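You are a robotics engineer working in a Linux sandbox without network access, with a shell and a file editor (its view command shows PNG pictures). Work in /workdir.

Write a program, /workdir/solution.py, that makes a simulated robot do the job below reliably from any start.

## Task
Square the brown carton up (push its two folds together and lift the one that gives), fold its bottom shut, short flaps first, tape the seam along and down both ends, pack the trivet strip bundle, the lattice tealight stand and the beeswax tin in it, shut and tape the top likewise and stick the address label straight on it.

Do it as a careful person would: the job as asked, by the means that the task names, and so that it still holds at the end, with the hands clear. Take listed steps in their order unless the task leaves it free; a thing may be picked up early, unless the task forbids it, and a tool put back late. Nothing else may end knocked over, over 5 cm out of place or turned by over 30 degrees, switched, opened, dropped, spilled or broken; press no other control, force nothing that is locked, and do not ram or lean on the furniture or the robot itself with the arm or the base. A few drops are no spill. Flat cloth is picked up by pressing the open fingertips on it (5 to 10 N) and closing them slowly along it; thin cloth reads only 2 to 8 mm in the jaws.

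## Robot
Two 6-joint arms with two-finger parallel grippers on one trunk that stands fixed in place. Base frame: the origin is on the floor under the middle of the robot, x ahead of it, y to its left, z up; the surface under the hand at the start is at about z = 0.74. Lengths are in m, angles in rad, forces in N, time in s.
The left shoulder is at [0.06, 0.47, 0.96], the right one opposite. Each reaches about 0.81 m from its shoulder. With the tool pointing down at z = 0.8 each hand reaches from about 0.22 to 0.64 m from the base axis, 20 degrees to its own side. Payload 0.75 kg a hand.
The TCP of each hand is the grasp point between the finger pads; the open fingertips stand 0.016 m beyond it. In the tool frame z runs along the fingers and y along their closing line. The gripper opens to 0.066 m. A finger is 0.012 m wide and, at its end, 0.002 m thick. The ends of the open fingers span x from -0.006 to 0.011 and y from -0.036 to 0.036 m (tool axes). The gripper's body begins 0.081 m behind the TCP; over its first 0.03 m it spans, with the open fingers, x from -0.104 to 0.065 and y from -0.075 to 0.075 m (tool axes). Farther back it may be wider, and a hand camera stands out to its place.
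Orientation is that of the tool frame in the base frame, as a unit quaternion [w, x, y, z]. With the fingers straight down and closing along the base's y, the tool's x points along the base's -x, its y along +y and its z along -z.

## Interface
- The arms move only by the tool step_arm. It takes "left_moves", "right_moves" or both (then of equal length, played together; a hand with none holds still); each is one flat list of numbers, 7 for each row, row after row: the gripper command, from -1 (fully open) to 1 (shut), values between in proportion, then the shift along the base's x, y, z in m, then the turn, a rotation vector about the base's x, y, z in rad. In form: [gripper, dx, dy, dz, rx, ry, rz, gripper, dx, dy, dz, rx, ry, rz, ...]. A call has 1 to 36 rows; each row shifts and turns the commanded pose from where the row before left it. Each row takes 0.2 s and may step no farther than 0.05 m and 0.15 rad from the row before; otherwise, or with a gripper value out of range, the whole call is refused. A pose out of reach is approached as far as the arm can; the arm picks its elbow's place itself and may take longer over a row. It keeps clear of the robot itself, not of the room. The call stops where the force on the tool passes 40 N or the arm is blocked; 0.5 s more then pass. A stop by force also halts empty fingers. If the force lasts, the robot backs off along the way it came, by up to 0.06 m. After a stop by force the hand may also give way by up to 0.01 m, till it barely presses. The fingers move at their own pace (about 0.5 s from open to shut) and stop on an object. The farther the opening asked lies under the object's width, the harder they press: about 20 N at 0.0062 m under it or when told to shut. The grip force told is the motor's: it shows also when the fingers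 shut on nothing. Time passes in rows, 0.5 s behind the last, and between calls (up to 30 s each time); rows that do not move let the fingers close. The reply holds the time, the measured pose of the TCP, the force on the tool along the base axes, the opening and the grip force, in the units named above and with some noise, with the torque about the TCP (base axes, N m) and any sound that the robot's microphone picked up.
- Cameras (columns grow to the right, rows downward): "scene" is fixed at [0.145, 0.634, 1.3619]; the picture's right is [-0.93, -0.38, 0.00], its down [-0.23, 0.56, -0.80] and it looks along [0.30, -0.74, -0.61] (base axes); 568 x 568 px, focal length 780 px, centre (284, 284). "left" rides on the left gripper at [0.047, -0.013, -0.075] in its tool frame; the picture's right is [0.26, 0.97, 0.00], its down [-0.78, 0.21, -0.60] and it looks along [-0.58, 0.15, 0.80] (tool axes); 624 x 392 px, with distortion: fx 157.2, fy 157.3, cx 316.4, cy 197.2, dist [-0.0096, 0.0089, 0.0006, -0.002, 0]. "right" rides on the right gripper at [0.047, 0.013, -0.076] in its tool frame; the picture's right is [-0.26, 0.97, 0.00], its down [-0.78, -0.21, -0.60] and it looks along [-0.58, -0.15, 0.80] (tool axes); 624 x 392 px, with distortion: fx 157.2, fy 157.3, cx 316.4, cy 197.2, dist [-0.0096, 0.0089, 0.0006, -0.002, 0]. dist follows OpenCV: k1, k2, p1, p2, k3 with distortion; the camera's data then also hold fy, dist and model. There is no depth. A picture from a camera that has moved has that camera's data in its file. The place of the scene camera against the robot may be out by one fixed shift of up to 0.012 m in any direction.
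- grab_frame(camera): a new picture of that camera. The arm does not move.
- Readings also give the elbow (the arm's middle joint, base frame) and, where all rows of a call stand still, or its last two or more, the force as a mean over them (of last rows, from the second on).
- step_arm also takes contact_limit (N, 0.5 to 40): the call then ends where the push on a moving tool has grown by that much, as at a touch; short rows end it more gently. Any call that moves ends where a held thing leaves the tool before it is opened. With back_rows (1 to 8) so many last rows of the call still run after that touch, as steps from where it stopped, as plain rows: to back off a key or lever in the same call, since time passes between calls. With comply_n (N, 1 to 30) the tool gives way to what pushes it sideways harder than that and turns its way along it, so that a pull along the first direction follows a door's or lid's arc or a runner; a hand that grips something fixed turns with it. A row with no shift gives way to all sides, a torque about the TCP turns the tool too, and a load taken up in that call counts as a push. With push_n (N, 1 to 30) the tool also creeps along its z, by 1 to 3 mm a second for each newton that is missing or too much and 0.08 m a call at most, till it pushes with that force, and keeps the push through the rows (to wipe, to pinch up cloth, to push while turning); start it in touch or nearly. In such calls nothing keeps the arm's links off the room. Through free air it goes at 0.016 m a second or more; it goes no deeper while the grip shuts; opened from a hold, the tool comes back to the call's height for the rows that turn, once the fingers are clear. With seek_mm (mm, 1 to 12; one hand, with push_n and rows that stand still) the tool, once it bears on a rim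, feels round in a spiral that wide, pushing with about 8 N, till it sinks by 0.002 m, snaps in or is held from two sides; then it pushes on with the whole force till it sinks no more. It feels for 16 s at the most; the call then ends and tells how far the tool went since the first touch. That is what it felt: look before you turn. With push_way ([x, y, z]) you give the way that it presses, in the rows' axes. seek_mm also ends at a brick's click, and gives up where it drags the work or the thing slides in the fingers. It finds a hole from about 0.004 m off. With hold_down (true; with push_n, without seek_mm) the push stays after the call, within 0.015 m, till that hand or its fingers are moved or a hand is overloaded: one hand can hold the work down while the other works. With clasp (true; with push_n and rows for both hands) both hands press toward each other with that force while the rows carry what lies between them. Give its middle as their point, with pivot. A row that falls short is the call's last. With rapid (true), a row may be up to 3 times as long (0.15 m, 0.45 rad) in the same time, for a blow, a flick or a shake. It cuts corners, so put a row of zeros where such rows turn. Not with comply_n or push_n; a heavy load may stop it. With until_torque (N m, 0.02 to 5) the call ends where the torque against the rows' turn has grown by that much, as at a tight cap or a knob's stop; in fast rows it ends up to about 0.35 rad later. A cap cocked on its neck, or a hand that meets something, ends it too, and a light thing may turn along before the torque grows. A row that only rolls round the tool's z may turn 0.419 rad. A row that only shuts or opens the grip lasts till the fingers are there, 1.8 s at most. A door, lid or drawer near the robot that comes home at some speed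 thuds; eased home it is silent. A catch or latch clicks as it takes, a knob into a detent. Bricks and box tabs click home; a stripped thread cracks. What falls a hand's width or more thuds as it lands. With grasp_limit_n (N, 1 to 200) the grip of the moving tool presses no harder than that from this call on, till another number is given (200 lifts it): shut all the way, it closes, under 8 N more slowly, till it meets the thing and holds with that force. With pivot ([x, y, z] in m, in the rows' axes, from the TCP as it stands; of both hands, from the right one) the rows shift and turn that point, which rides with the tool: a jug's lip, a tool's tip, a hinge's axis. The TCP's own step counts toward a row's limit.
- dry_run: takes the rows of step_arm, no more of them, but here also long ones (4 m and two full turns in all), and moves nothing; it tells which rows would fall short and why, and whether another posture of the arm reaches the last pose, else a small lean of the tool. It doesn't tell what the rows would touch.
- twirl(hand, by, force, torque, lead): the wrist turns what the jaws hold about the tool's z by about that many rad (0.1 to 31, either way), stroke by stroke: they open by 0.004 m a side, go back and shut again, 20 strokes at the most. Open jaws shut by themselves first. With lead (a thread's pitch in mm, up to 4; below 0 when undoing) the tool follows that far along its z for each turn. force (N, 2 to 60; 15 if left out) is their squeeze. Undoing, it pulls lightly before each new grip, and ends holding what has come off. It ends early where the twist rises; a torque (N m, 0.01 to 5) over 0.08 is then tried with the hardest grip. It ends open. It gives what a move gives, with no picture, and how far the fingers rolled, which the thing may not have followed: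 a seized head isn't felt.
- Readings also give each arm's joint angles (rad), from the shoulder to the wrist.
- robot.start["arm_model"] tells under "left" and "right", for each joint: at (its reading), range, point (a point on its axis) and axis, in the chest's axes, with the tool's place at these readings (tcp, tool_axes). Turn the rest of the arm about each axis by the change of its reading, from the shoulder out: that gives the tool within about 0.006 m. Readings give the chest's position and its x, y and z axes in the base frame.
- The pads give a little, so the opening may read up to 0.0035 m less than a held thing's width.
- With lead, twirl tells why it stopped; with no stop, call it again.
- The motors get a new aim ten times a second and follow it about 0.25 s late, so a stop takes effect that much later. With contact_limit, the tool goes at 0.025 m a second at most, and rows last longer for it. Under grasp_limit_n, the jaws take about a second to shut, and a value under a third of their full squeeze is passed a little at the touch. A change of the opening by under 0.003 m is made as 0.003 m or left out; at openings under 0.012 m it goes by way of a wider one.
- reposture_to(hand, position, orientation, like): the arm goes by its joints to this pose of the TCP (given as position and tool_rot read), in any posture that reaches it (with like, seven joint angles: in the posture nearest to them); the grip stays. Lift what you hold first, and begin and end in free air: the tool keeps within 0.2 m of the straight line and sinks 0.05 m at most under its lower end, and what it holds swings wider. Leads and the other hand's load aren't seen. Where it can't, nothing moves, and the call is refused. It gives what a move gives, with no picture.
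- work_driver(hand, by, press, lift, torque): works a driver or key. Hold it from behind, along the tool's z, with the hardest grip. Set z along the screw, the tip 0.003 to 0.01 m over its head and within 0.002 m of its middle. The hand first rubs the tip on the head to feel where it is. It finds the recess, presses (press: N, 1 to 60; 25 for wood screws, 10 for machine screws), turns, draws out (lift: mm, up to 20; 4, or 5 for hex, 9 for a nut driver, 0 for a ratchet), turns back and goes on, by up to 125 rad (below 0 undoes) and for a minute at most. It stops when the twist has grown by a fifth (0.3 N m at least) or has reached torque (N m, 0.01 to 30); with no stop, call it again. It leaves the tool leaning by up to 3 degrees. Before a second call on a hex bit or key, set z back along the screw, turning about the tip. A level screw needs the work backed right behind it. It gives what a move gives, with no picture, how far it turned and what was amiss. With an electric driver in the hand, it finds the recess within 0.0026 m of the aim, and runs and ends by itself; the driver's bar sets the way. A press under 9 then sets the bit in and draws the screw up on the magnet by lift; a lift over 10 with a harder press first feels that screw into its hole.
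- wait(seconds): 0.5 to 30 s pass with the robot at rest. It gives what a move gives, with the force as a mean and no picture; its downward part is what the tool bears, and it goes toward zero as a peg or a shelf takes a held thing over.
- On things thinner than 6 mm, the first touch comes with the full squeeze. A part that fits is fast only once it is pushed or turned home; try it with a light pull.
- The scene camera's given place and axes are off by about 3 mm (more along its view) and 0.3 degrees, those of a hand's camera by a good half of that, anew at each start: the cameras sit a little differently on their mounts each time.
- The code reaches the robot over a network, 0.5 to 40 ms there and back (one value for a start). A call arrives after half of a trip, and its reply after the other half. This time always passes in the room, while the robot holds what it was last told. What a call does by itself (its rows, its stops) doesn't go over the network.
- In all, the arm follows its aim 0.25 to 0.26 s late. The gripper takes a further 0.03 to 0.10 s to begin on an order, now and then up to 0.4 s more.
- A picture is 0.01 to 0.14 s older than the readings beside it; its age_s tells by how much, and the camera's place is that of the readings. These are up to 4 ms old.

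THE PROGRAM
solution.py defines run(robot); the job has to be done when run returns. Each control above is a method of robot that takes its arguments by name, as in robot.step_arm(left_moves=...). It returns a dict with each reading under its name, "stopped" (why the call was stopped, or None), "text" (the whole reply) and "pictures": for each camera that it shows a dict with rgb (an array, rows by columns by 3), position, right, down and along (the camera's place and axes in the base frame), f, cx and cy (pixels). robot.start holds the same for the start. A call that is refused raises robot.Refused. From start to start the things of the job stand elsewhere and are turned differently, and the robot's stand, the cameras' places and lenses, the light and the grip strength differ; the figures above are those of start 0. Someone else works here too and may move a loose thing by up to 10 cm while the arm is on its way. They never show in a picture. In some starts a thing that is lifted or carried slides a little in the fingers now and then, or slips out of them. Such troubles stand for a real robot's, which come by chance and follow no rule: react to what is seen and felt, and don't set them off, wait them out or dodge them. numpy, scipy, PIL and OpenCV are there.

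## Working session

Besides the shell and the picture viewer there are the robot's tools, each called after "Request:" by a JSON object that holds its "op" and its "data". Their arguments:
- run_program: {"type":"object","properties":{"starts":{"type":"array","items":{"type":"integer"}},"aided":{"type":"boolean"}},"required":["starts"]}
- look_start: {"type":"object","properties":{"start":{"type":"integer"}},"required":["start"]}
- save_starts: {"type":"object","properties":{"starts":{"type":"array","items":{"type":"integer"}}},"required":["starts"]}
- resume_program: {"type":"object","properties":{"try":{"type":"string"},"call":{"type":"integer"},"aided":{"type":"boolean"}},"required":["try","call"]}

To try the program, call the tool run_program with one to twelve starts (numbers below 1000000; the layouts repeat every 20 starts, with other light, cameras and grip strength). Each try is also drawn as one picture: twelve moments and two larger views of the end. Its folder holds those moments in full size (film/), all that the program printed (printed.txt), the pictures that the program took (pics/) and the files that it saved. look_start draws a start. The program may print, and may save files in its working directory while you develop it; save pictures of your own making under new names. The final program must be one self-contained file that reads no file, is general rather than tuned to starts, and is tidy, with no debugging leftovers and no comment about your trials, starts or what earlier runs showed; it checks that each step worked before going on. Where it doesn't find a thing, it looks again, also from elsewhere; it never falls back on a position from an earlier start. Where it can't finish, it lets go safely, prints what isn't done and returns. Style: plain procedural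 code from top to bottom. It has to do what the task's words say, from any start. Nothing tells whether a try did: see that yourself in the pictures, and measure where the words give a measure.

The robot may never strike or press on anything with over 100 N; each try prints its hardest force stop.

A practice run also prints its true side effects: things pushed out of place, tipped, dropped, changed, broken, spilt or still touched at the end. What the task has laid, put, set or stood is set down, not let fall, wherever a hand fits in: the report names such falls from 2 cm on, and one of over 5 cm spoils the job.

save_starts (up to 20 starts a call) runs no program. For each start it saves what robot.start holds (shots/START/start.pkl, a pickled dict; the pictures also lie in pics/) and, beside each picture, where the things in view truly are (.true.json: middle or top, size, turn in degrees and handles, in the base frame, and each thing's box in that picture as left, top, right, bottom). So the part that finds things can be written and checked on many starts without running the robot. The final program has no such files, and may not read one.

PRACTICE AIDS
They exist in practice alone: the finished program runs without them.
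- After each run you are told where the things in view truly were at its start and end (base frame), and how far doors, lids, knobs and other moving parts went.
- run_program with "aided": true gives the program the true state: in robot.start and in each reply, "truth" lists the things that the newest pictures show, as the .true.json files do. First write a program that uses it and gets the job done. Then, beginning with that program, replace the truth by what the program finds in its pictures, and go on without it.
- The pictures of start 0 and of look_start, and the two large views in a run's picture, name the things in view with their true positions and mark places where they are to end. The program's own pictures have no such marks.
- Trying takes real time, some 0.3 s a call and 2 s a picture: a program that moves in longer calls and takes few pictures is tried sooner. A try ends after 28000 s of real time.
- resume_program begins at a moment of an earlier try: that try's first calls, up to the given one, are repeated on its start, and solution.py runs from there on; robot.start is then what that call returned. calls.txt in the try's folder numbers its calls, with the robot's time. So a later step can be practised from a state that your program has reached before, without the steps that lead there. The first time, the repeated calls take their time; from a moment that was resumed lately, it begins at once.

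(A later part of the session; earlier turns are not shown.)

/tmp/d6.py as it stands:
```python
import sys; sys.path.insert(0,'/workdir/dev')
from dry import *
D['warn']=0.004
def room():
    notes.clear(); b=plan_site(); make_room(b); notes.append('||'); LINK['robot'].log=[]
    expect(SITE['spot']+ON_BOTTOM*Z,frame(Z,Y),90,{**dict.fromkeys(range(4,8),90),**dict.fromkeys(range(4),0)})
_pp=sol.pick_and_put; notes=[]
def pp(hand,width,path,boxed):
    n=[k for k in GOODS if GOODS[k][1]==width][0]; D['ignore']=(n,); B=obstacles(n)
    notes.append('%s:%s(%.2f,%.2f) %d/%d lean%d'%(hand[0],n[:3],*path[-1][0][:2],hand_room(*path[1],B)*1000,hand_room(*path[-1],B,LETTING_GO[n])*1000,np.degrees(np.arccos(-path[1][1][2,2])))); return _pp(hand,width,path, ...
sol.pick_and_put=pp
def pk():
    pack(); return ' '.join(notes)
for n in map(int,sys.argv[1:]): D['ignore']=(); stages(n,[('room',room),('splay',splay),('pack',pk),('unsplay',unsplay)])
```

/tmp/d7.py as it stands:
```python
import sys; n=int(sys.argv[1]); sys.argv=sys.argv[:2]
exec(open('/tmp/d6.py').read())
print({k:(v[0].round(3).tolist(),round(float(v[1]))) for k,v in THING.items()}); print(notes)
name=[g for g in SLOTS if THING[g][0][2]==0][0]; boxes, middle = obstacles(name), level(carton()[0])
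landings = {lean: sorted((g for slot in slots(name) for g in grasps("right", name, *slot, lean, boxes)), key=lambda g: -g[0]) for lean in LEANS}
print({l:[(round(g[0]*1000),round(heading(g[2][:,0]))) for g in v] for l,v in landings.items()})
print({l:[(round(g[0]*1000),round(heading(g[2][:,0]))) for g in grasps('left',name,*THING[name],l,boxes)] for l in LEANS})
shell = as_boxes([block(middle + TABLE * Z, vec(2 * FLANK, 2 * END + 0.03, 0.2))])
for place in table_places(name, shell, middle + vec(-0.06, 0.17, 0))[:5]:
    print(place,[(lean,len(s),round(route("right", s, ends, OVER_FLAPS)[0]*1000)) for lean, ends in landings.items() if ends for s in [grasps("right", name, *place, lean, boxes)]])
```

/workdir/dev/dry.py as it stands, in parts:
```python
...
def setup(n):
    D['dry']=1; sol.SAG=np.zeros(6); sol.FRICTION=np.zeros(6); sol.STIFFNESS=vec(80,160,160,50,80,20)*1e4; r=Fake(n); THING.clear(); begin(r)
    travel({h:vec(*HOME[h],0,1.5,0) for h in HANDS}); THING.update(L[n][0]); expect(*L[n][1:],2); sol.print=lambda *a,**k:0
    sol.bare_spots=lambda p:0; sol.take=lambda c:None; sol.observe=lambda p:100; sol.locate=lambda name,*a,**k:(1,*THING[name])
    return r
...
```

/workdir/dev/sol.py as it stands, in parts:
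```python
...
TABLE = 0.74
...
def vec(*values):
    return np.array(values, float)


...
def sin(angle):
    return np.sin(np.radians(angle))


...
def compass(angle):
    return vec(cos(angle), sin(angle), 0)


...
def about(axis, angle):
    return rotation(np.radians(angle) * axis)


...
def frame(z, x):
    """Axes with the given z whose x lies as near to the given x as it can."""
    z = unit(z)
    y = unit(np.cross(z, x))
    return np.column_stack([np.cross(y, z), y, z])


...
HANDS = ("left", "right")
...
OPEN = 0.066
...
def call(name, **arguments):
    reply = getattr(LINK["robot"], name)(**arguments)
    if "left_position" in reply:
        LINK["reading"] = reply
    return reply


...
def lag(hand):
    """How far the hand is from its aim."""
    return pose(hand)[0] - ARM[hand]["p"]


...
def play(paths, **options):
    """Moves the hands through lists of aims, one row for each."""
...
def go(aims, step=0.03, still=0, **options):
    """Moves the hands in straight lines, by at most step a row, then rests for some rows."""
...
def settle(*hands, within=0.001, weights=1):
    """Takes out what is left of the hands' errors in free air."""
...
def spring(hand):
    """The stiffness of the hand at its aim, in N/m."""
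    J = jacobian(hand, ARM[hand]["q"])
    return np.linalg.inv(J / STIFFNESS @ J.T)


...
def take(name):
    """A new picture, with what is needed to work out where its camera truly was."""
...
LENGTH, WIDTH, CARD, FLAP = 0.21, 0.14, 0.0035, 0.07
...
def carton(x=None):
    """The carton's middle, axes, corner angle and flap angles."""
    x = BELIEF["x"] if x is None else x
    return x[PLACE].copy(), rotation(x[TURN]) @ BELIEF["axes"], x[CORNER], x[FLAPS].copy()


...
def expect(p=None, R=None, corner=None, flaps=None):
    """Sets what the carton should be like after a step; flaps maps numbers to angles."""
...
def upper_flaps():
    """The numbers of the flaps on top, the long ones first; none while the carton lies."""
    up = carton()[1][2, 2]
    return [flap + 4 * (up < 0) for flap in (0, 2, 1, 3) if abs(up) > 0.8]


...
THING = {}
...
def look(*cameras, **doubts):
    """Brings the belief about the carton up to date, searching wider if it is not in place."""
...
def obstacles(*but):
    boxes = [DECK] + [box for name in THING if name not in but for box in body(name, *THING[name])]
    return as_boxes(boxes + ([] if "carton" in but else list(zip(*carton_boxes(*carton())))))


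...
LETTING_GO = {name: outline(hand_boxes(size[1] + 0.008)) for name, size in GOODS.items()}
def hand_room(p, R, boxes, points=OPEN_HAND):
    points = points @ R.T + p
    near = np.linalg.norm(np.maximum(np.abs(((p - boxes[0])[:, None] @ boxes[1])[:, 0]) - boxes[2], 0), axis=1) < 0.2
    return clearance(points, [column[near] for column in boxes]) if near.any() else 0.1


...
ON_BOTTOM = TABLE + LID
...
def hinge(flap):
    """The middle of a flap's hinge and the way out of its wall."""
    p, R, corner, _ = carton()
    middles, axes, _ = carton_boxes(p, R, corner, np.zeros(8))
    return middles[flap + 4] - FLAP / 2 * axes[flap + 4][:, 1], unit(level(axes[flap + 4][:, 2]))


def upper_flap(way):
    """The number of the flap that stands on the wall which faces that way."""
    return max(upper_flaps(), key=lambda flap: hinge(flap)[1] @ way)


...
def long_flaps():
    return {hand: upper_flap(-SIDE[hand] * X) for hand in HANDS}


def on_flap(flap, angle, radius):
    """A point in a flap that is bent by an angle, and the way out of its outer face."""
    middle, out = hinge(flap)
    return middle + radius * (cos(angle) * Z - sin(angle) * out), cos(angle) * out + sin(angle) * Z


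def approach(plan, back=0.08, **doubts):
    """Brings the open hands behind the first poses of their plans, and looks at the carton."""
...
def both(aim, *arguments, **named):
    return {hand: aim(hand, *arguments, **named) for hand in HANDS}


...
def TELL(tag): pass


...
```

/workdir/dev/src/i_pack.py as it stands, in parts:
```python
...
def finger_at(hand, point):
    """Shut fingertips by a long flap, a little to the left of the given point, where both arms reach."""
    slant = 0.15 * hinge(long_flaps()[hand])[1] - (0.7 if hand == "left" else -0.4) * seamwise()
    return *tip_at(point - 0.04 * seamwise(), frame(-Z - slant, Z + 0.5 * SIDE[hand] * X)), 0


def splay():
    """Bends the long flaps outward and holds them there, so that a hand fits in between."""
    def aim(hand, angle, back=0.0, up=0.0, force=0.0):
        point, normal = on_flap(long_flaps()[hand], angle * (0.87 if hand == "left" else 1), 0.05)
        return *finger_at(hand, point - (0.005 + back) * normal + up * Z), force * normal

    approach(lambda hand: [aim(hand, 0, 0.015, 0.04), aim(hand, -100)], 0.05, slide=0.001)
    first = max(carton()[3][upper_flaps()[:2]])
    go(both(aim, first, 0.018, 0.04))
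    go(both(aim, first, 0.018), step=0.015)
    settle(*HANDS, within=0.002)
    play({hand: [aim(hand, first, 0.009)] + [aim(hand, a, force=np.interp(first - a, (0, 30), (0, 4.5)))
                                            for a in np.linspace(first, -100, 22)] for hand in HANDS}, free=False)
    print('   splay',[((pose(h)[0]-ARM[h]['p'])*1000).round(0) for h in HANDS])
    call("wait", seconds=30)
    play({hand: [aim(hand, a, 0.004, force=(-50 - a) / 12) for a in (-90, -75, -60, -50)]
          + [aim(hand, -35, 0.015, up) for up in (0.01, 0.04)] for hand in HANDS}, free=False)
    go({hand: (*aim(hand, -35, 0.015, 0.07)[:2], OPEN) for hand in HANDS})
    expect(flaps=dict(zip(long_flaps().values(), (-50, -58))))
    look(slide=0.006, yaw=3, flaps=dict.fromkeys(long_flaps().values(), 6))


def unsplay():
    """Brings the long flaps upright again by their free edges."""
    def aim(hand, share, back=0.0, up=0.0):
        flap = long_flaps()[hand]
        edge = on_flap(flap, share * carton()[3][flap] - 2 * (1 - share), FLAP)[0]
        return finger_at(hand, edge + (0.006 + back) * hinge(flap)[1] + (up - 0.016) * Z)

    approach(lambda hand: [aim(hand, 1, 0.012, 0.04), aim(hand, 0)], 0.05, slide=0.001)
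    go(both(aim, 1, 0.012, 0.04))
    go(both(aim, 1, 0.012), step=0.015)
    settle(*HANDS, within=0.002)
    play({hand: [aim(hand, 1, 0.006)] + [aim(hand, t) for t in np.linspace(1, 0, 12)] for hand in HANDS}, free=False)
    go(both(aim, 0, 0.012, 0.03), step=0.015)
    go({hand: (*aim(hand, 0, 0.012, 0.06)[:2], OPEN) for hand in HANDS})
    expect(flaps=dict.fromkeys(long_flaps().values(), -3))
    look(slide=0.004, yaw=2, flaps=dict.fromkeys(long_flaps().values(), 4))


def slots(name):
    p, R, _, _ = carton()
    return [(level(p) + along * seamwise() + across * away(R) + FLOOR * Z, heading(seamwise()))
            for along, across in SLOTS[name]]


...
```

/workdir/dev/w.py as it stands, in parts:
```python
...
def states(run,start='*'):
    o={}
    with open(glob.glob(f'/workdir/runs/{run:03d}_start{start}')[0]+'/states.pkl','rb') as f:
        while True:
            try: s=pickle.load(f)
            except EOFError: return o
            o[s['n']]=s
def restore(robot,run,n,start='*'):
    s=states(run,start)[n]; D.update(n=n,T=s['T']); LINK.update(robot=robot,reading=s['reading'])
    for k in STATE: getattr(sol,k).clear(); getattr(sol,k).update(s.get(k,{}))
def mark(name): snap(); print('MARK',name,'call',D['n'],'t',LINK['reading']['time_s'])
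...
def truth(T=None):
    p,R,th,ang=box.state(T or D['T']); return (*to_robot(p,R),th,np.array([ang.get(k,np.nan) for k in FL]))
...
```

```bash
cd /workdir; python3 - <<'E'
s=open('dev/src/i_pack.py').read()
a=s.index('def splay'); b=s.index('def unsplay')
s=s[:a]+'''def splay():
    """Bends the long flaps outward and holds them there, so that a hand fits in between."""
    def spot(hand, angle):
        return on_flap(long_flaps()[hand], max(angle, -88) if hand == "left" else angle, 0.054)

    def aim(hand, angle, back=0.0, up=0.0, load=0.0):
        point, normal = spot(hand, angle)
        return *finger_at(hand, point - (0.004 + back) * normal + up * Z), load * force[hand] * normal

    force = dict.fromkeys(HANDS, 4.0)
    approach(lambda hand: [aim(hand, 0, 0.015, 0.04), aim(hand, -100)], 0.05, slide=0.001)
    first = max(carton()[3][upper_flaps()[:2]])
    go(both(aim, first, 0.018, 0.04))
    go(both(aim, first, 0.018), step=0.015)
    settle(*HANDS, within=0.002)
    go(both(aim, first), step=0.006, free=False)
    for angle in np.linspace(first, -100, 16)[1:]:
        go(both(aim, angle, load=min((first - angle) / 18, 1)), step=0.004, free=False)
        for hand in HANDS:
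            force[hand] = np.clip(force[hand] - 0.7 * spot(hand, angle)[1] @ spring(hand) @ lag(hand), 1, 10)
        print('   splay',round(angle),[(round(force[h],1),(lag(h)*1000).round(0)) for h in HANDS])
    call("wait", seconds=30)
    play({hand: [aim(hand, a, 0.002, load=(-55 - a) / 50) for a in range(-95, -54, 8)]
          + [aim(hand, -40, 0.015, up) for up in (0.01, 0.04)] for hand in HANDS}, free=False)
    go({hand: (*aim(hand, -40, 0.015, 0.07)[:2], OPEN) for hand in HANDS})
    expect(flaps=dict(zip(long_flaps().values(), (-52, -60))))
    look(slide=0.006, yaw=3, flaps=dict.fromkeys(long_flaps().values(), 6))


'''+s[b:]
open('dev/src/i_pack.py','w').write(s)
E
dev/build; sed -i 's/for lean, ends in landings.items() if ends for s/for lean, ends in landings.items() if ends for s/; s/route("right", s, ends, OVER_FLAPS)/route("right", name, place, s, ends, boxes)/; s/for place in table_places(name, shell, middle + vec(-0.06, 0.17, 0))\[:5\]/for place in list(table_places(name, middle + vec(-0.05, 0.2, 0)))[:5]/' /tmp/d7.py; for n in 4 5; do python3 /tmp/d7.py $n | cut -c1-300 | sed -n '2,10p'; done
```

```text
{'trivet': ([0.3, 0.033, 0.0], -180), 'stand': ([0.285, -0.203, 0.012], 270), 'tin': ([0.284, -0.134, 0.012], -180), 'label': ([0.605, 0.043, 0.0], 24), 'leaflet': ([0.644, -0.27, 0.0], -6), 'gun': ([0.352, -0.722, 0.0], 17)}
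['l:tri(0.46,0.01) 76/36 lean19', 'r:sta(0.48,0.09) 26/11 lean39', '||', 'l:tin(0.26,0.03) 72/24 lean0', 'r:tin(0.28,-0.13) 19/5 lean9', 'l:sta(0.26,0.04) 10/26 lean0', 'r:sta(0.28,-0.20) 19/11 lean9', 'l:tri(0.30,0.03) 22/19 lean9']
{0: [], 10: [], -10: [], 20: [], -20: [], 30: [], -30: [], 40: [], -40: [], 50: [], -50: []}
{0: [(20, -180), (20, 0)], 10: [(20, -180), (13, 0)], -10: [(20, -180), (20, 0)], 20: [(20, -180)], -20: [(20, -180), (20, 0)], 30: [(20, -180)], -30: [(20, 0), (10, -180)], 40: [(20, -180)], -40: [(20, 0)], 50: [(20, -180)], -50: [(20, 0)]}
(array([0.26 , 0.033, 0.   ]), 90) []
(array([0.28 , 0.033, 0.   ]), 90) []
(array([0.26 , 0.053, 0.   ]), 90) []
(array([0.28 , 0.053, 0.   ]), 90) []
(array([0.3  , 0.033, 0.   ]), 0) []
{'trivet': ([0.28, 0.032, 0.0], -90), 'stand': ([0.285, -0.203, 0.012], 0), 'tin': ([0.284, -0.134, 0.012], -30), 'label': ([0.532, 0.142, 0.0], 17), 'leaflet': ([0.623, -0.18, 0.0], 0), 'gun': ([0.355, -0.594, 0.0], 27)}
['||', 'l:tin(0.26,0.03) 33/23 lean0', 'r:tin(0.28,-0.13) 18/5 lean9', 'l:sta(0.26,0.03) 28/22 lean9', 'r:sta(0.28,-0.20) 18/11 lean9', 'l:tri(0.34,0.03) 3/9 lean39', 'r:tri(0.28,0.03) 24/31 lean0']
{0: [], 10: [], -10: [], 20: [], -20: [], 30: [], -30: [], 40: [], -40: [], 50: [], -50: []}
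{0: [(31, -90), (3, 90)], 10: [(30, -90)], -10: [(11, -90), (7, 90)], 20: [(30, -90)], -20: [(29, 90)], 30: [(30, -90)], -30: [(30, 90)], 40: [(30, -90)], -40: [(30, 90)], 50: [(30, -90)], -50: [(30, 90)]}
(array([0.26 , 0.032, 0.   ]), 90) []
(array([0.28 , 0.032, 0.   ]), 90) []
(array([0.26 , 0.052, 0.   ]), 90) []
(array([0.28 , 0.052, 0.   ]), 90) []
(array([0.3  , 0.032, 0.   ]), 0) []
```

Request:
{"op": "resume_program", "data": {"try": "077_start35", "call": 366, "aided": true}}

```text
start 35: the program ran to its end; ended at 1073 s after 229 calls; force stops 0; side effects: none; picture: runs/079_start35/film.png
truly, at the start (base frame, m): brown carton middle [0.34, -0.105, 0.742], turned -87.0 degrees; trivet strip bundle middle [0.396, 0.238, 0.749], turned 41.0 degrees; brown carton inside top [0.295, -0.108, 0.813], turned -87.0 degrees; lattice tealight stand middle [0.342, 0.079, 0.76], turned 33.0 degrees; beeswax tin middle [0.599, 0.096, 0.75], turned 4.0 degrees; address label middle [0.54, 0.242, 0.815], turned -106.0 degrees; brown carton left wall middle [0.338, -0.07, 0.748], turned to 2.0 degrees (shut 90.0, open 0.0); brown carton left top flap middle [0.42, -0.066, 0.748], turned to 0.0 degrees (shut 90.0, open 0.0); brown carton left bottom flap middle [0.255, -0.074, 0.748], turned to 0.0 degrees (shut 90.0, open 0.0); brown carton front top flap middle [0.426, -0.101, 0.742], turned to 0.0 degrees (shut 90.0, open 0.0); brown carton front bottom flap middle [0.253, -0.11, 0.742], turned to 0.0 degrees (shut 90.0, open 0.0); brown carton back wall middle [0.347, -0.245, 0.751], turned to 178.0 degrees (shut 90.0, open 0.0); brown carton back top flap middle [0.433, -0.241, 0.751], turned to 0.0 degrees (shut 90.0, open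 0.0); brown carton back bottom flap middle [0.261, -0.249, 0.751], turned to 0.0 degrees (shut 90.0, open 0.0); brown carton right wall middle [0.349, -0.28, 0.744], turned to 2.0 degrees (shut 90.0, open 0.0); brown carton right top flap middle [0.431, -0.276, 0.744], turned to -0.0 degrees (shut 90.0, open 0.0)
truly, at the end (base frame, m): brown carton middle [0.398, -0.177, 0.792], turned -92.0 degrees; trivet strip bundle middle [0.354, -0.201, 0.757], turned -93.0 degrees; brown carton inside top [0.327, -0.174, 0.748], turned -92.0 degrees; lattice tealight stand middle [0.29, -0.216, 0.767], turned -95.0 degrees; beeswax tin middle [0.295, -0.13, 0.757], turned 111.0 degrees; address label middle [0.54, 0.242, 0.815], turned -106.0 degrees; brown carton right top flap middle [0.322, -0.282, 0.875], turned to 0.0 degrees (shut 90.0, open 0.0); brown carton front top flap middle [0.412, -0.177, 0.876], turned to -22.2 degrees (shut 90.0, open 0.0); brown carton right wall middle [0.322, -0.282, 0.792], turned to 89.1 degrees (shut 90.0, open 0.0); brown carton left top flap middle [0.331, -0.068, 0.875], turned to -0.0 degrees (shut 90.0, open 0.0); brown carton back top flap middle [0.242, -0.172, 0.876], turned to -20.5 degrees (shut 90.0, open 0.0); red tape gun middle [0.582, -0.501, 0.769], turned 4.0 degrees; label feeder middle [0.565, 0.235, 0.777], turned -106.0 degrees; brown carton right bottom flap middle [0.323, -0.246, 0.746], turned to 89.8 degrees (shut 90.0, open 0.0); brown carton left wall middle [0.331, -0.068, 0.792], turned to 89.1 degrees (shut 90.0, open 0.0); brown carton back wall middle [0.255, -0.173, 0.792], turned to 90.9 degrees (shut 90.0, open 0.0)
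truly, parts that move: brown carton left wall turns from 90 (shut) to 0 (open) degrees: 2 at the start, 2 to 89.1 on the way, 89.1 at the end; brown carton left top flap turns from 90 (shut) to 0 (open) degrees: 0 at the start, 0 to 0 on the way, -0 at the end; brown carton left bottom flap turns from 90 (shut) to 0 (open) degrees: 0 at the start, 0 to 89.9 on the way, 89.8 at the end; brown carton front top flap turns from 90 (shut) to 0 (open) degrees: 0 at the start, -103.4 to 0.5 on the way, -22.2 at the end; brown carton front bottom flap turns from 90 (shut) to 0 (open) degrees: 0 at the start, 0 to 90.2 on the way, 90.1 at the end; brown carton back wall turns from 90 (shut) to 0 (open) degrees: 178 at the start, 90.9 to 178 on the way, 90.9 at the end; brown carton back top flap turns from 90 (shut) to 0 (open) degrees: 0 at the start, -91.6 to 0.6 on the way, -20.5 at the end; brown carton back bottom flap turns from 90 (shut) to 0 (open) degrees: 0 at the start, 0 to 90.3 on the way, 90.1 at the end
```

```bash
cd /workdir; dev/p
```

```text
079_start35
approach n=373 0.324 -0.171 0.793 yaw -91 c 88 f 1 -2 1 2 88 91 90 91 | err -1 3 0 a 0.5 c -1
 splay -6 [5.3 [8 2 -0] 5.0 [-2 2 2]]
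 splay -12 [6.6 [8 2 -2] 7.0 [-4 1 1]]
 splay -19 [6.1 [-1 2 -6] 6.9 [1 -2 -1]]
 splay -26 [5.2 [-3 1 -8] 6.8 [1 -2 -2]]
 splay -33 [4.7 [0 2 -6] 6.9 [1 -2 -1]]
 splay -39 [4.8 [5 2 -3] 6.9 [0 -2 -1]]
 splay -46 [5.3 [7 3 -2] 7.0 [1 -4 -2]]
 splay -53 [6.0 [6 2 0] 6.9 [1 -4 -3]]
 splay -60 [4.3 [-4 1 -7] 5.6 [1 -4 -4]]
 splay -66 [3.5 [-2 1 -4] 4.5 [1 -3 -4]]
 splay -73 [4.1 [1 1 1] 4.9 [-1 -3 -2]]
 splay -80 [4.0 [0 1 -1] 4.3 [-1 -2 -3]]
 splay -87 [4.1 [1 1 -0] 4.7 [-1 -2 -1]]
 splay -93 [3.8 [1 1 -2] 3.8 [-1 -2 -3]]
 splay -100 [3.4 [1 1 -2] 3.9 [-1 -2 -1]]
splay n=399 0.325 -0.174 0.793 yaw -92 c 89 f -64 -1 -55 1 89 92 91 92 | err -0 2 0 a 0.2 c -0
MARK splayed call 399 t 726.3
pick_and_put n=438 0.325 -0.175 0.794 yaw -92 c 89 f -63 -1 -54 1 89 92 91 91 | err -0 1 1 a 0.3 c -0
 STOP 460 step_arm stopped in row 5 left hand: the held thing left the tool; the commanded pose is now the measured one []
pick_and_put n=509 0.324 -0.174 0.793 yaw -92 c 89 f -62 -1 -53 1 89 92 91 91 | err -3 2 1 a 0.2 c -0
 STOP 526 step_arm stopped in row 5 left hand: the held thing left the tool; the commanded pose is now the measured one []
pick_and_put n=570 0.324 -0.176 0.793 yaw -92 c 89 f -62 -1 -53 1 89 92 90 91 | err -2 1 1 a 0.2 c -0
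MARK packed call 580 t 1045.6
approach n=584 0.326 -0.175 0.792 yaw -92 c 89 f -61 -1 -54 1 88 91 92 91 | err -1 2 0 a 0.4 c -0
unsplay n=592 0.327 -0.176 0.793 yaw -93 c 89 f -22 -1 -21 1 88 91 92 91 | err -0 2 0 a 0.3 c -0
MARK unsplayed call 592 t 1068.5
trivet [0.3469 -0.1951 0.012 ] 268 [0.3547 -0.2048 0.757 ] -93.84028735506847
stand [0.2875 -0.2057 0.012 ] 178 [0.2905 -0.2188 0.767 ] -95.84028735506847
tin [0.2899 -0.1377 0.012 ] 88 [0.2968 -0.1329 0.757 ] 110.15971264493153
```

```bash
cd /workdir; python3 - <<'E'
import sys; sys.path.insert(0,'/workdir/dev')
from w import *
S=states(79)
for n in [*range(452,463),*range(518,528),*range(420,432)]:
    s=S[n]; r=s['reading']; print(n,r['time_s'],np.array(r['left_position']),r['left_finger_gap'],r['left_grip_force'],r['right_finger_gap'],r['right_grip_force'],(r.get('heard') or ''))
for n in (450,470,480,515,535,545):
    T=S[n]['T']; print(n,[(k[:6],T[k]['centre'],T[k]['yaw']) for k in ('beeswax tin','lattice tealight stand')])
print(S[460]['reading']['text'][:900])
E
```

```text
452 817.5 [0.6016 0.0948 0.8207] 0.0658 0.0 0.0517 0.1 
453 817.5 [0.6016 0.0948 0.8207] 0.0658 0.0 0.0517 0.1 
454 818.3 [0.6048 0.1046 0.8163] 0.0658 0.0 0.0517 0.1 
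455 819.0 [0.6052 0.0962 0.8341] 0.0658 0.1 0.0517 0.0 
456 819.9 [0.6087 0.1002 0.8356] 0.0658 0.1 0.0517 0.0 
457 820.7 [0.6057 0.0977 0.8324] 0.0658 0.0 0.0517 0.1 
458 822.2 [0.6068 0.098  0.7684] 0.0658 0.0 0.0517 0.1 
459 823.6 [0.6062 0.0977 0.7604] 0.0486 11.4 0.0517 0.0 
460 826.0 [0.6021 0.0983 0.823 ] 0.038 0.0 0.0517 0.2 
461 826.9 [0.6067 0.0942 0.8364] 0.0598 0.0 0.0517 0.0 
462 828.0 [0.606  0.0926 0.8819] 0.0598 0.0 0.0517 0.0 
518 940.2 [0.3801 0.1232 0.9842] 0.0658 0.0 0.0598 0.0 
519 941.7 [0.3748 0.1319 0.8528] 0.0658 0.1 0.0598 0.0 
520 941.7 [0.3748 0.1319 0.8528] 0.0658 0.1 0.0598 0.0 
521 942.6 [0.3766 0.1308 0.8491] 0.0658 0.0 0.0598 0.1 
522 943.3 [0.3863 0.1357 0.8448] 0.0658 0.0 0.0598 0.0 
523 944.0 [0.3797 0.1327 0.8449] 0.0658 0.1 0.0598 0.0 
524 945.5 [0.3775 0.1329 0.7772] 0.0658 0.1 0.0598 0.0 
525 947.0 [0.3762 0.1341 0.7756] 0.0515 12.8 0.0598 0.1 
526 949.2 [0.3794 0.1296 0.8445] 0.0398 0.1 0.0598 0.1 
527 950.1 [0.378  0.1276 0.8421] 0.0616 0.0 0.0598 0.0 
420 760.1 [0.2817 0.0369 0.7688] 0.0419 12.2 0.066 0.0 
421 761.3 [0.2816 0.0384 0.7583] 0.0419 12.1 0.066 0.0 
422 763.2 [0.2818 0.0377 0.7581] 0.0517 0.1 0.066 0.1 
423 766.0 [0.284  0.0379 0.9724] 0.0517 0.0 0.066 0.1 
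424 767.9 [0.3072 0.2688 1.0426] 0.0517 0.1 0.066 0.1 
425 770.5 [0.3727 0.4764 1.0404] 0.0517 0.0 0.066 0.1 
426 777.5 [0.372  0.4767 1.04  ] 0.0517 0.0 0.066 0.0 
427 779.0 [0.3719 0.4767 1.04  ] 0.0517 0.1 0.066 0.1 
428 779.0 [0.3719 0.4767 1.04  ] 0.0517 0.1 0.066 0.1 
429 779.9 [0.3719 0.4767 1.04  ] 0.0517 0.1 0.066 0.1 
430 780.6 [0.3718 0.4768 1.04  ] 0.0517 0.1 0.066 0.0 
431 781.6 [0.3718 0.4768 1.04  ] 0.0517 0.1 0.066 0.0 
450 [('beeswa', [0.599, 0.096, 0.75], 4.0), ('lattic', [0.377, 0.127, 0.76], 1.0)]
470 [('beeswa', [0.607, 0.067, 0.75], 23.0), ('lattic', [0.377, 0.127, 0.76], 1.0)]
480 [('beeswa', [0.607, 0.067, 0.75], 23.0), ('lattic', [0.377, 0.127, 0.76], 1.0)]
515 [('beeswa', [0.297, -0.134, 0.957], 112.0), ('lattic', [0.377, 0.127, 0.76], 1.0)]
535 [('beeswa', [0.292, -0.128, 0.757], 112.0), ('lattic', [0.329, 0.145, 0.76], 84.0)]
545 [('beeswa', [0.292, -0.128, 0.757], 112.0), ('lattic', [0.329, 0.145, 0.76], 84.0)]
time_s: 826.0
left_position: [0.6021, 0.0983, 0.823]
left_tool_rot: [0.245, 0.021, 0.969, 0.018]
left_force: [-0.2, 0.0, 0.2]
left_moment: [0.05, 0.09, -0.08]
left_finger_gap: 0.038
left_grip_force: 0.0
left_joint angles: [0.7, 1.056, 0.0, 0.707, -0.387, 1.038, 0.796]
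left_elbow: [0.2821, 0.283, 1.0561]
right_position: [0.4077, -0.484, 1.0512]
right_tool_rot: [0.121, -0.364, 0.919, -0.086]
right_force: [-0.1, 0.2, -0.9]
right_moment: [0.07, -0.04, 0.04]
right_finger_gap: 0.0517
right_grip_force: 0.2
right_joint angles: [0.0, -0.223, 0.0, 1.873, -0.075, 1.203, -0.74]
right_elbow: [0.0522, -0.4699, 1.2659]
left joints allow a turn about the tool's z of: [3.84, -2.269]
chest position: [0.0002, 0.0001, 0.9601]
chest axes: [[1.0, 0.0, 0.0], [0.0, 1.0, 0.0], [0.0, 0.0, 1.0]]
stopped in row 5 (left hand): the held thing left the tool; the commanded pose is now the measured one
```

View /workdir/runs/079_start35/film.png

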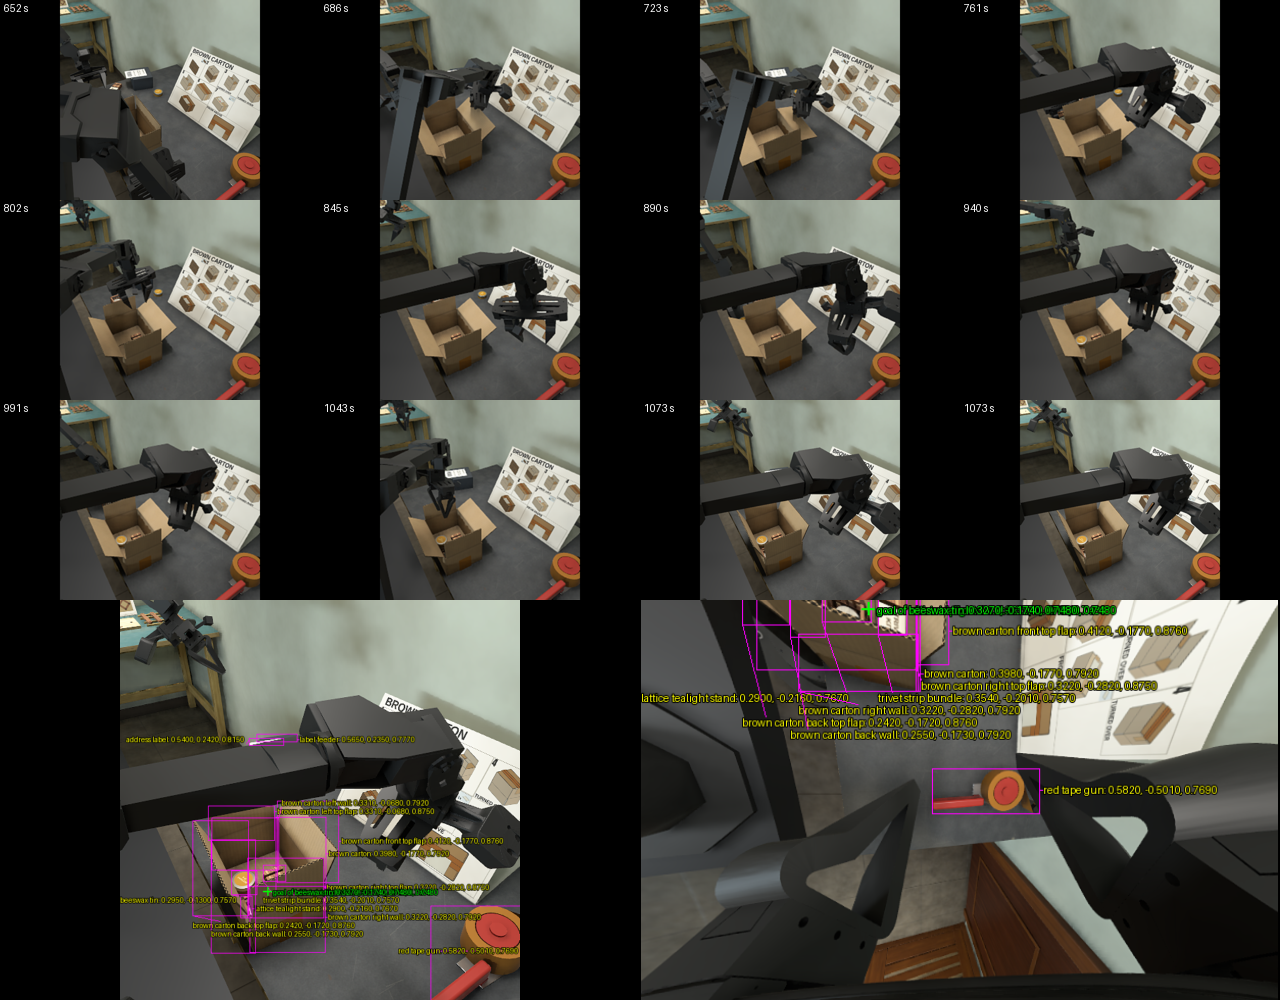

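```bash
cd /workdir; python3 - <<'E'
s=open('dev/src/i_pack.py').read()
a=s.index('def splay'); b=s.index('def slots')
s=s[:a]+'''def lever(aim, angles, force):
    """Leads the long flaps through the angles, each hand pushing as hard as its flap turns out to need."""
    forces = dict.fromkeys(HANDS, force)
    for angle in angles:
        ways = {hand: np.sign(angles[0] - angles[-1]) * on_flap(long_flaps()[hand], angle, 0)[1] for hand in HANDS}
        go({hand: (*aim(hand, angle), forces[hand] * ways[hand]) for hand in HANDS}, step=0.004, free=False)
        for hand in HANDS:
            forces[hand] = np.clip(forces[hand] - 0.7 * ways[hand] @ spring(hand) @ lag(hand), 0, 10)
        print('   lever',round(angle),[(round(forces[h],1),(lag(h)*1000).round(0)) for h in HANDS])


def splay():
    """Bends the long flaps outward and holds them there, so that a hand fits in between."""
    def aim(hand, angle, back=0.0, up=0.0):
        point, normal = on_flap(long_flaps()[hand], max(angle, -88) if hand == "left" else angle, 0.054)
        return finger_at(hand, point - (0.004 + back) * normal + up * Z)

    approach(lambda hand: [aim(hand, 0, 0.015, 0.04), aim(hand, -100)], 0.05, slide=0.001)
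    first = max(carton()[3][upper_flaps()[:2]])
    go(both(aim, first, 0.018, 0.04))
    go(both(aim, first, 0.018), step=0.015)
    settle(*HANDS, within=0.002)
    go(both(aim, first), step=0.006, free=False)
    lever(aim, np.linspace(first, -100, 16)[1:], 1.5)
    call("wait", seconds=30)
    play({hand: [(*aim(hand, a, 0.002), (a + 55) / 15 * Z) for a in range(-95, -54, 8)]
          + [aim(hand, -40, 0.015, up) for up in (0.01, 0.04)] for hand in HANDS}, free=False)
    go({hand: (*aim(hand, -40, 0.015, 0.07)[:2], OPEN) for hand in HANDS})
    expect(flaps=dict(zip(long_flaps().values(), (-54, -62))))
    look(slide=0.006, yaw=3, flaps=dict.fromkeys(long_flaps().values(), 6))


def unsplay(over=15):
    """Lifts the long flaps by their free edges and bends them back until they stay upright."""
    def aim(hand, angle, back=0.0, up=0.0):
        flap = long_flaps()[hand]
        angle = max(angle, carton()[3][flap])
        out = 0.006 + back + 0.018 * sin(max(angle, 0))
        return finger_at(hand, on_flap(flap, angle, FLAP)[0] + out * hinge(flap)[1] + (up - 0.016) * Z)

    first = min(carton()[3][upper_flaps()[:2]])
    approach(lambda hand: [aim(hand, first, 0.012, 0.04), aim(hand, 30)], 0.05, slide=0.001)
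    go(both(aim, first, 0.012, 0.04))
    go(both(aim, first, 0.012), step=0.015)
    settle(*HANDS, within=0.002)
    go(both(aim, first), step=0.006, free=False)
    lever(aim, np.linspace(first, over, 12)[1:], 0)
    TELL('held')
    go(both(aim, -10, 0.01), step=0.006, free=False)
    go({hand: (*aim(hand, -10, 0.012, 0.06)[:2], OPEN) for hand in HANDS})
    expect(flaps=dict.fromkeys(long_flaps().values(), -5))
    look(slide=0.004, yaw=2, flaps=dict.fromkeys(long_flaps().values(), 6))


'''+s[b:]
open('dev/src/i_pack.py','w').write(s)
E
dev/build
cat > solution.py <<'E'
import sys; sys.path.insert(0,'/workdir/dev')
from w import *
def tell(t):
    take('left'); take('right'); take('scene'); print(t,truth()[3][:4],truth()[0])
sol.TELL=tell
def body_():
    unsplay(15); mark('u1'); unsplay(25); mark('u2')
@guard
def run(robot):
    restore(robot,79,580); body_()
E
cat > /tmp/d9.py <<'E'
import sys; sys.path.insert(0,'/workdir/dev')
from dry import *
setup(0); THING.clear()
expect(vec(0.32,-0.17,ON_BOTTOM),frame(Z,Y),90,{**dict.fromkeys(range(4,8),90),**dict.fromkeys(range(4),0)})
expect(flaps={upper_flap(-X):-54,upper_flap(X):-62})
THING.update(stand=slots('stand')[0],tin=slots('tin')[0])
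for p,yaw in slots('trivet'):
  for way,tilt in ((-90,-8),(90,8),(90,14),(-90,-14)):
    R = about(compass(way), tilt) @ frame(-Z, compass(way)); q=p + (TABLE + 0.023 + 0.021 * abs(sin(tilt))) * Z - 0.0025 * R[:, 0]
    print(p,way,tilt,[round(1000*hand_room(q,R,obstacles(*b),LETTING_GO['trivet'])) for b in (('stand','tin'),('carton','tin'),('carton','stand'))])
E
python3 /tmp/d9.py
```

```text
[ 0.343 -0.19   0.012] -90 -8 [-1, -2, 31]
[ 0.343 -0.19   0.012] 90 8 [-1, -2, 32]
[ 0.343 -0.19   0.012] 90 14 [-1, -3, 32]
[ 0.343 -0.19   0.012] -90 -14 [-1, -3, 32]
[ 0.343 -0.15   0.012] -90 -8 [-1, 6, 2]
[ 0.343 -0.15   0.012] 90 8 [-1, 5, 3]
[ 0.343 -0.15   0.012] 90 14 [-1, 7, 4]
[ 0.343 -0.15   0.012] -90 -14 [-1, 8, 3]
[ 0.343 -0.144  0.012] -90 -8 [-1, 12, 1]
[ 0.343 -0.144  0.012] 90 8 [-1, 11, 1]
[ 0.343 -0.144  0.012] 90 14 [-1, 12, 1]
[ 0.343 -0.144  0.012] -90 -14 [-1, 13, 0]
[ 0.34  -0.19   0.012] -90 -8 [-1, -5, 30]
[ 0.34  -0.19   0.012] 90 8 [-1, -5, 30]
[ 0.34  -0.19   0.012] 90 14 [-2, -6, 31]
[ 0.34  -0.19   0.012] -90 -14 [-2, -6, 30]
[ 0.34  -0.15   0.012] -90 -8 [-1, 5, 1]
[ 0.34  -0.15   0.012] 90 8 [-1, 4, 1]
[ 0.34  -0.15   0.012] 90 14 [-2, 6, 1]
[ 0.34  -0.15   0.012] -90 -14 [-2, 6, 1]
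```

Request:
{"op": "resume_program", "data": {"try": "079_start35", "call": 580, "aided": true}}

```text
start 35: the program ran to its end; ended at 1076 s after 24 calls; force stops 0; side effects: order carton front top is still touched; order carton back top is still touched; order light was dropped, not set down; lattice tealight stand was let fall 7 cm into its place; beeswax tin was let fall 4 cm into its place; picture: runs/080_start35/film.png
truly, at the start (base frame, m): brown carton middle [0.34, -0.105, 0.742], turned -87.0 degrees; trivet strip bundle middle [0.396, 0.238, 0.749], turned 41.0 degrees; brown carton inside top [0.295, -0.108, 0.813], turned -87.0 degrees; lattice tealight stand middle [0.342, 0.079, 0.76], turned 33.0 degrees; beeswax tin middle [0.599, 0.096, 0.75], turned 4.0 degrees; address label middle [0.54, 0.242, 0.815], turned -106.0 degrees; brown carton left wall middle [0.338, -0.07, 0.748], turned to 2.0 degrees (shut 90.0, open 0.0); brown carton left top flap middle [0.42, -0.066, 0.748], turned to 0.0 degrees (shut 90.0, open 0.0); brown carton left bottom flap middle [0.255, -0.074, 0.748], turned to 0.0 degrees (shut 90.0, open 0.0); brown carton front top flap middle [0.426, -0.101, 0.742], turned to 0.0 degrees (shut 90.0, open 0.0); brown carton front bottom flap middle [0.253, -0.11, 0.742], turned to 0.0 degrees (shut 90.0, open 0.0); brown carton back wall middle [0.347, -0.245, 0.751], turned to 178.0 degrees (shut 90.0, open 0.0); brown carton back top flap middle [0.433, -0.241, 0.751], turned to 0.0 degrees (shut 90.0, open 0.0); brown carton back bottom flap middle [0.261, -0.249, 0.751], turned to 0.0 degrees (shut 90.0, open 0.0); brown carton right wall middle [0.349, -0.28, 0.744], turned to 2.0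 degrees (shut 90.0, open 0.0); brown carton right top flap middle [0.431, -0.276, 0.744], turned to -0.0 degrees (shut 90.0, open 0.0)
truly, at the end (base frame, m): brown carton middle [0.397, -0.174, 0.792], turned -89.0 degrees; trivet strip bundle middle [0.354, -0.2, 0.757], turned -90.0 degrees; brown carton inside top [0.326, -0.175, 0.748], turned -89.0 degrees; lattice tealight stand middle [0.38, 0.115, 0.76], turned 15.0 degrees; beeswax tin middle [0.584, 0.098, 0.75], turned 4.0 degrees; address label middle [0.54, 0.242, 0.815], turned -106.0 degrees; brown carton front top flap middle [0.389, -0.174, 0.878], turned to 13.5 degrees (shut 90.0, open 0.0); brown carton back top flap middle [0.262, -0.178, 0.878], turned to 13.4 degrees (shut 90.0, open 0.0); brown carton left top flap middle [0.324, -0.069, 0.875], turned to -0.0 degrees (shut 90.0, open 0.0); brown carton back wall middle [0.254, -0.178, 0.792], turned to 90.9 degrees (shut 90.0, open 0.0); brown carton left wall middle [0.324, -0.069, 0.792], turned to 89.1 degrees (shut 90.0, open 0.0); brown carton right top flap middle [0.327, -0.283, 0.875], turned to 0.0 degrees (shut 90.0, open 0.0); brown carton front bottom flap middle [0.362, -0.174, 0.742], turned to 90.1 degrees (shut 90.0, open 0.0); brown carton back bottom flap middle [0.289, -0.178, 0.742], turned to 90.1 degrees (shut 90.0, open 0.0); brown carton left bottom flap middle [0.325, -0.105, 0.746], turned to 89.8 degrees (shut 90.0, open 0.0); brown carton right wall middle [0.327, -0.283, 0.792], turned to 89.1 degrees (shut 90.0, open 0.0)
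truly, parts that move: brown carton left wall turns from 90 (shut) to 0 (open) degrees: 2 at the start, 2 to 89.1 on the way, 89.1 at the end; brown carton left top flap turns from 90 (shut) to 0 (open) degrees: 0 at the start, 0 to 0 on the way, -0 at the end; brown carton left bottom flap turns from 90 (shut) to 0 (open) degrees: 0 at the start, 0 to 89.9 on the way, 89.8 at the end; brown carton front top flap turns from 90 (shut) to 0 (open) degrees: 0 at the start, -103.4 to 13.5 on the way, 13.5 at the end; brown carton front bottom flap turns from 90 (shut) to 0 (open) degrees: 0 at the start, 0 to 90.1 on the way, 90.1 at the end; brown carton back wall turns from 90 (shut) to 0 (open) degrees: 178 at the start, 90.9 to 178 on the way, 90.9 at the end; brown carton back top flap turns from 90 (shut) to 0 (open) degrees: 0 at the start, -91.6 to 13.4 on the way, 13.4 at the end; brown carton back bottom flap turns from 90 (shut) to 0 (open) degrees: 0 at the start, 0 to 90.2 on the way, 90.1 at the end
```

```bash
cd /workdir; dev/p
```

```text
080_start35
approach n=584 0.326 -0.175 0.793 yaw -92 c 89 f -61 -0 -54 1 89 90 92 91 | err -0 1 1 a 0.4 c -0
 lever -55 [0.4 [-6 -2 1] 0.9 [3 -2 0]]
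 lever -48 [1.3 [-7 -3 -0] 2.2 [3 -1 0]]
 lever -41 [2.4 [-8 -3 -1] 1.8 [1 -1 1]]
 lever -34 [2.5 [-4 -4 3] 1.5 [1 -1 1]]
 lever -27 [1.8 [-1 -5 6] 2.5 [3 -2 -1]]
 lever -20 [1.6 [-6 -6 4] 2.6 [1 -2 -1]]
 lever -13 [0.9 [-4 -6 4] 3.0 [1 -2 -1]]
 lever -6 [0.0 [-3 -7 4] 2.6 [0 -2 -1]]
 lever 1 [0.0 [-8 -7 4] 2.8 [1 -2 -1]]
 lever 8 [0.0 [-6 -7 4] 2.2 [-1 -2 -1]]
 lever 15 [0.0 [-6 -7 3] 2.6 [2 -1 -0]]
ABORT ValueError'The truth value of an with more than one element is ambiguous Use a.any or a.all' ['run' 10 'body_' 7 'unsplay' 1775 'tell' 4 'truth' 58 'state' 19]
```

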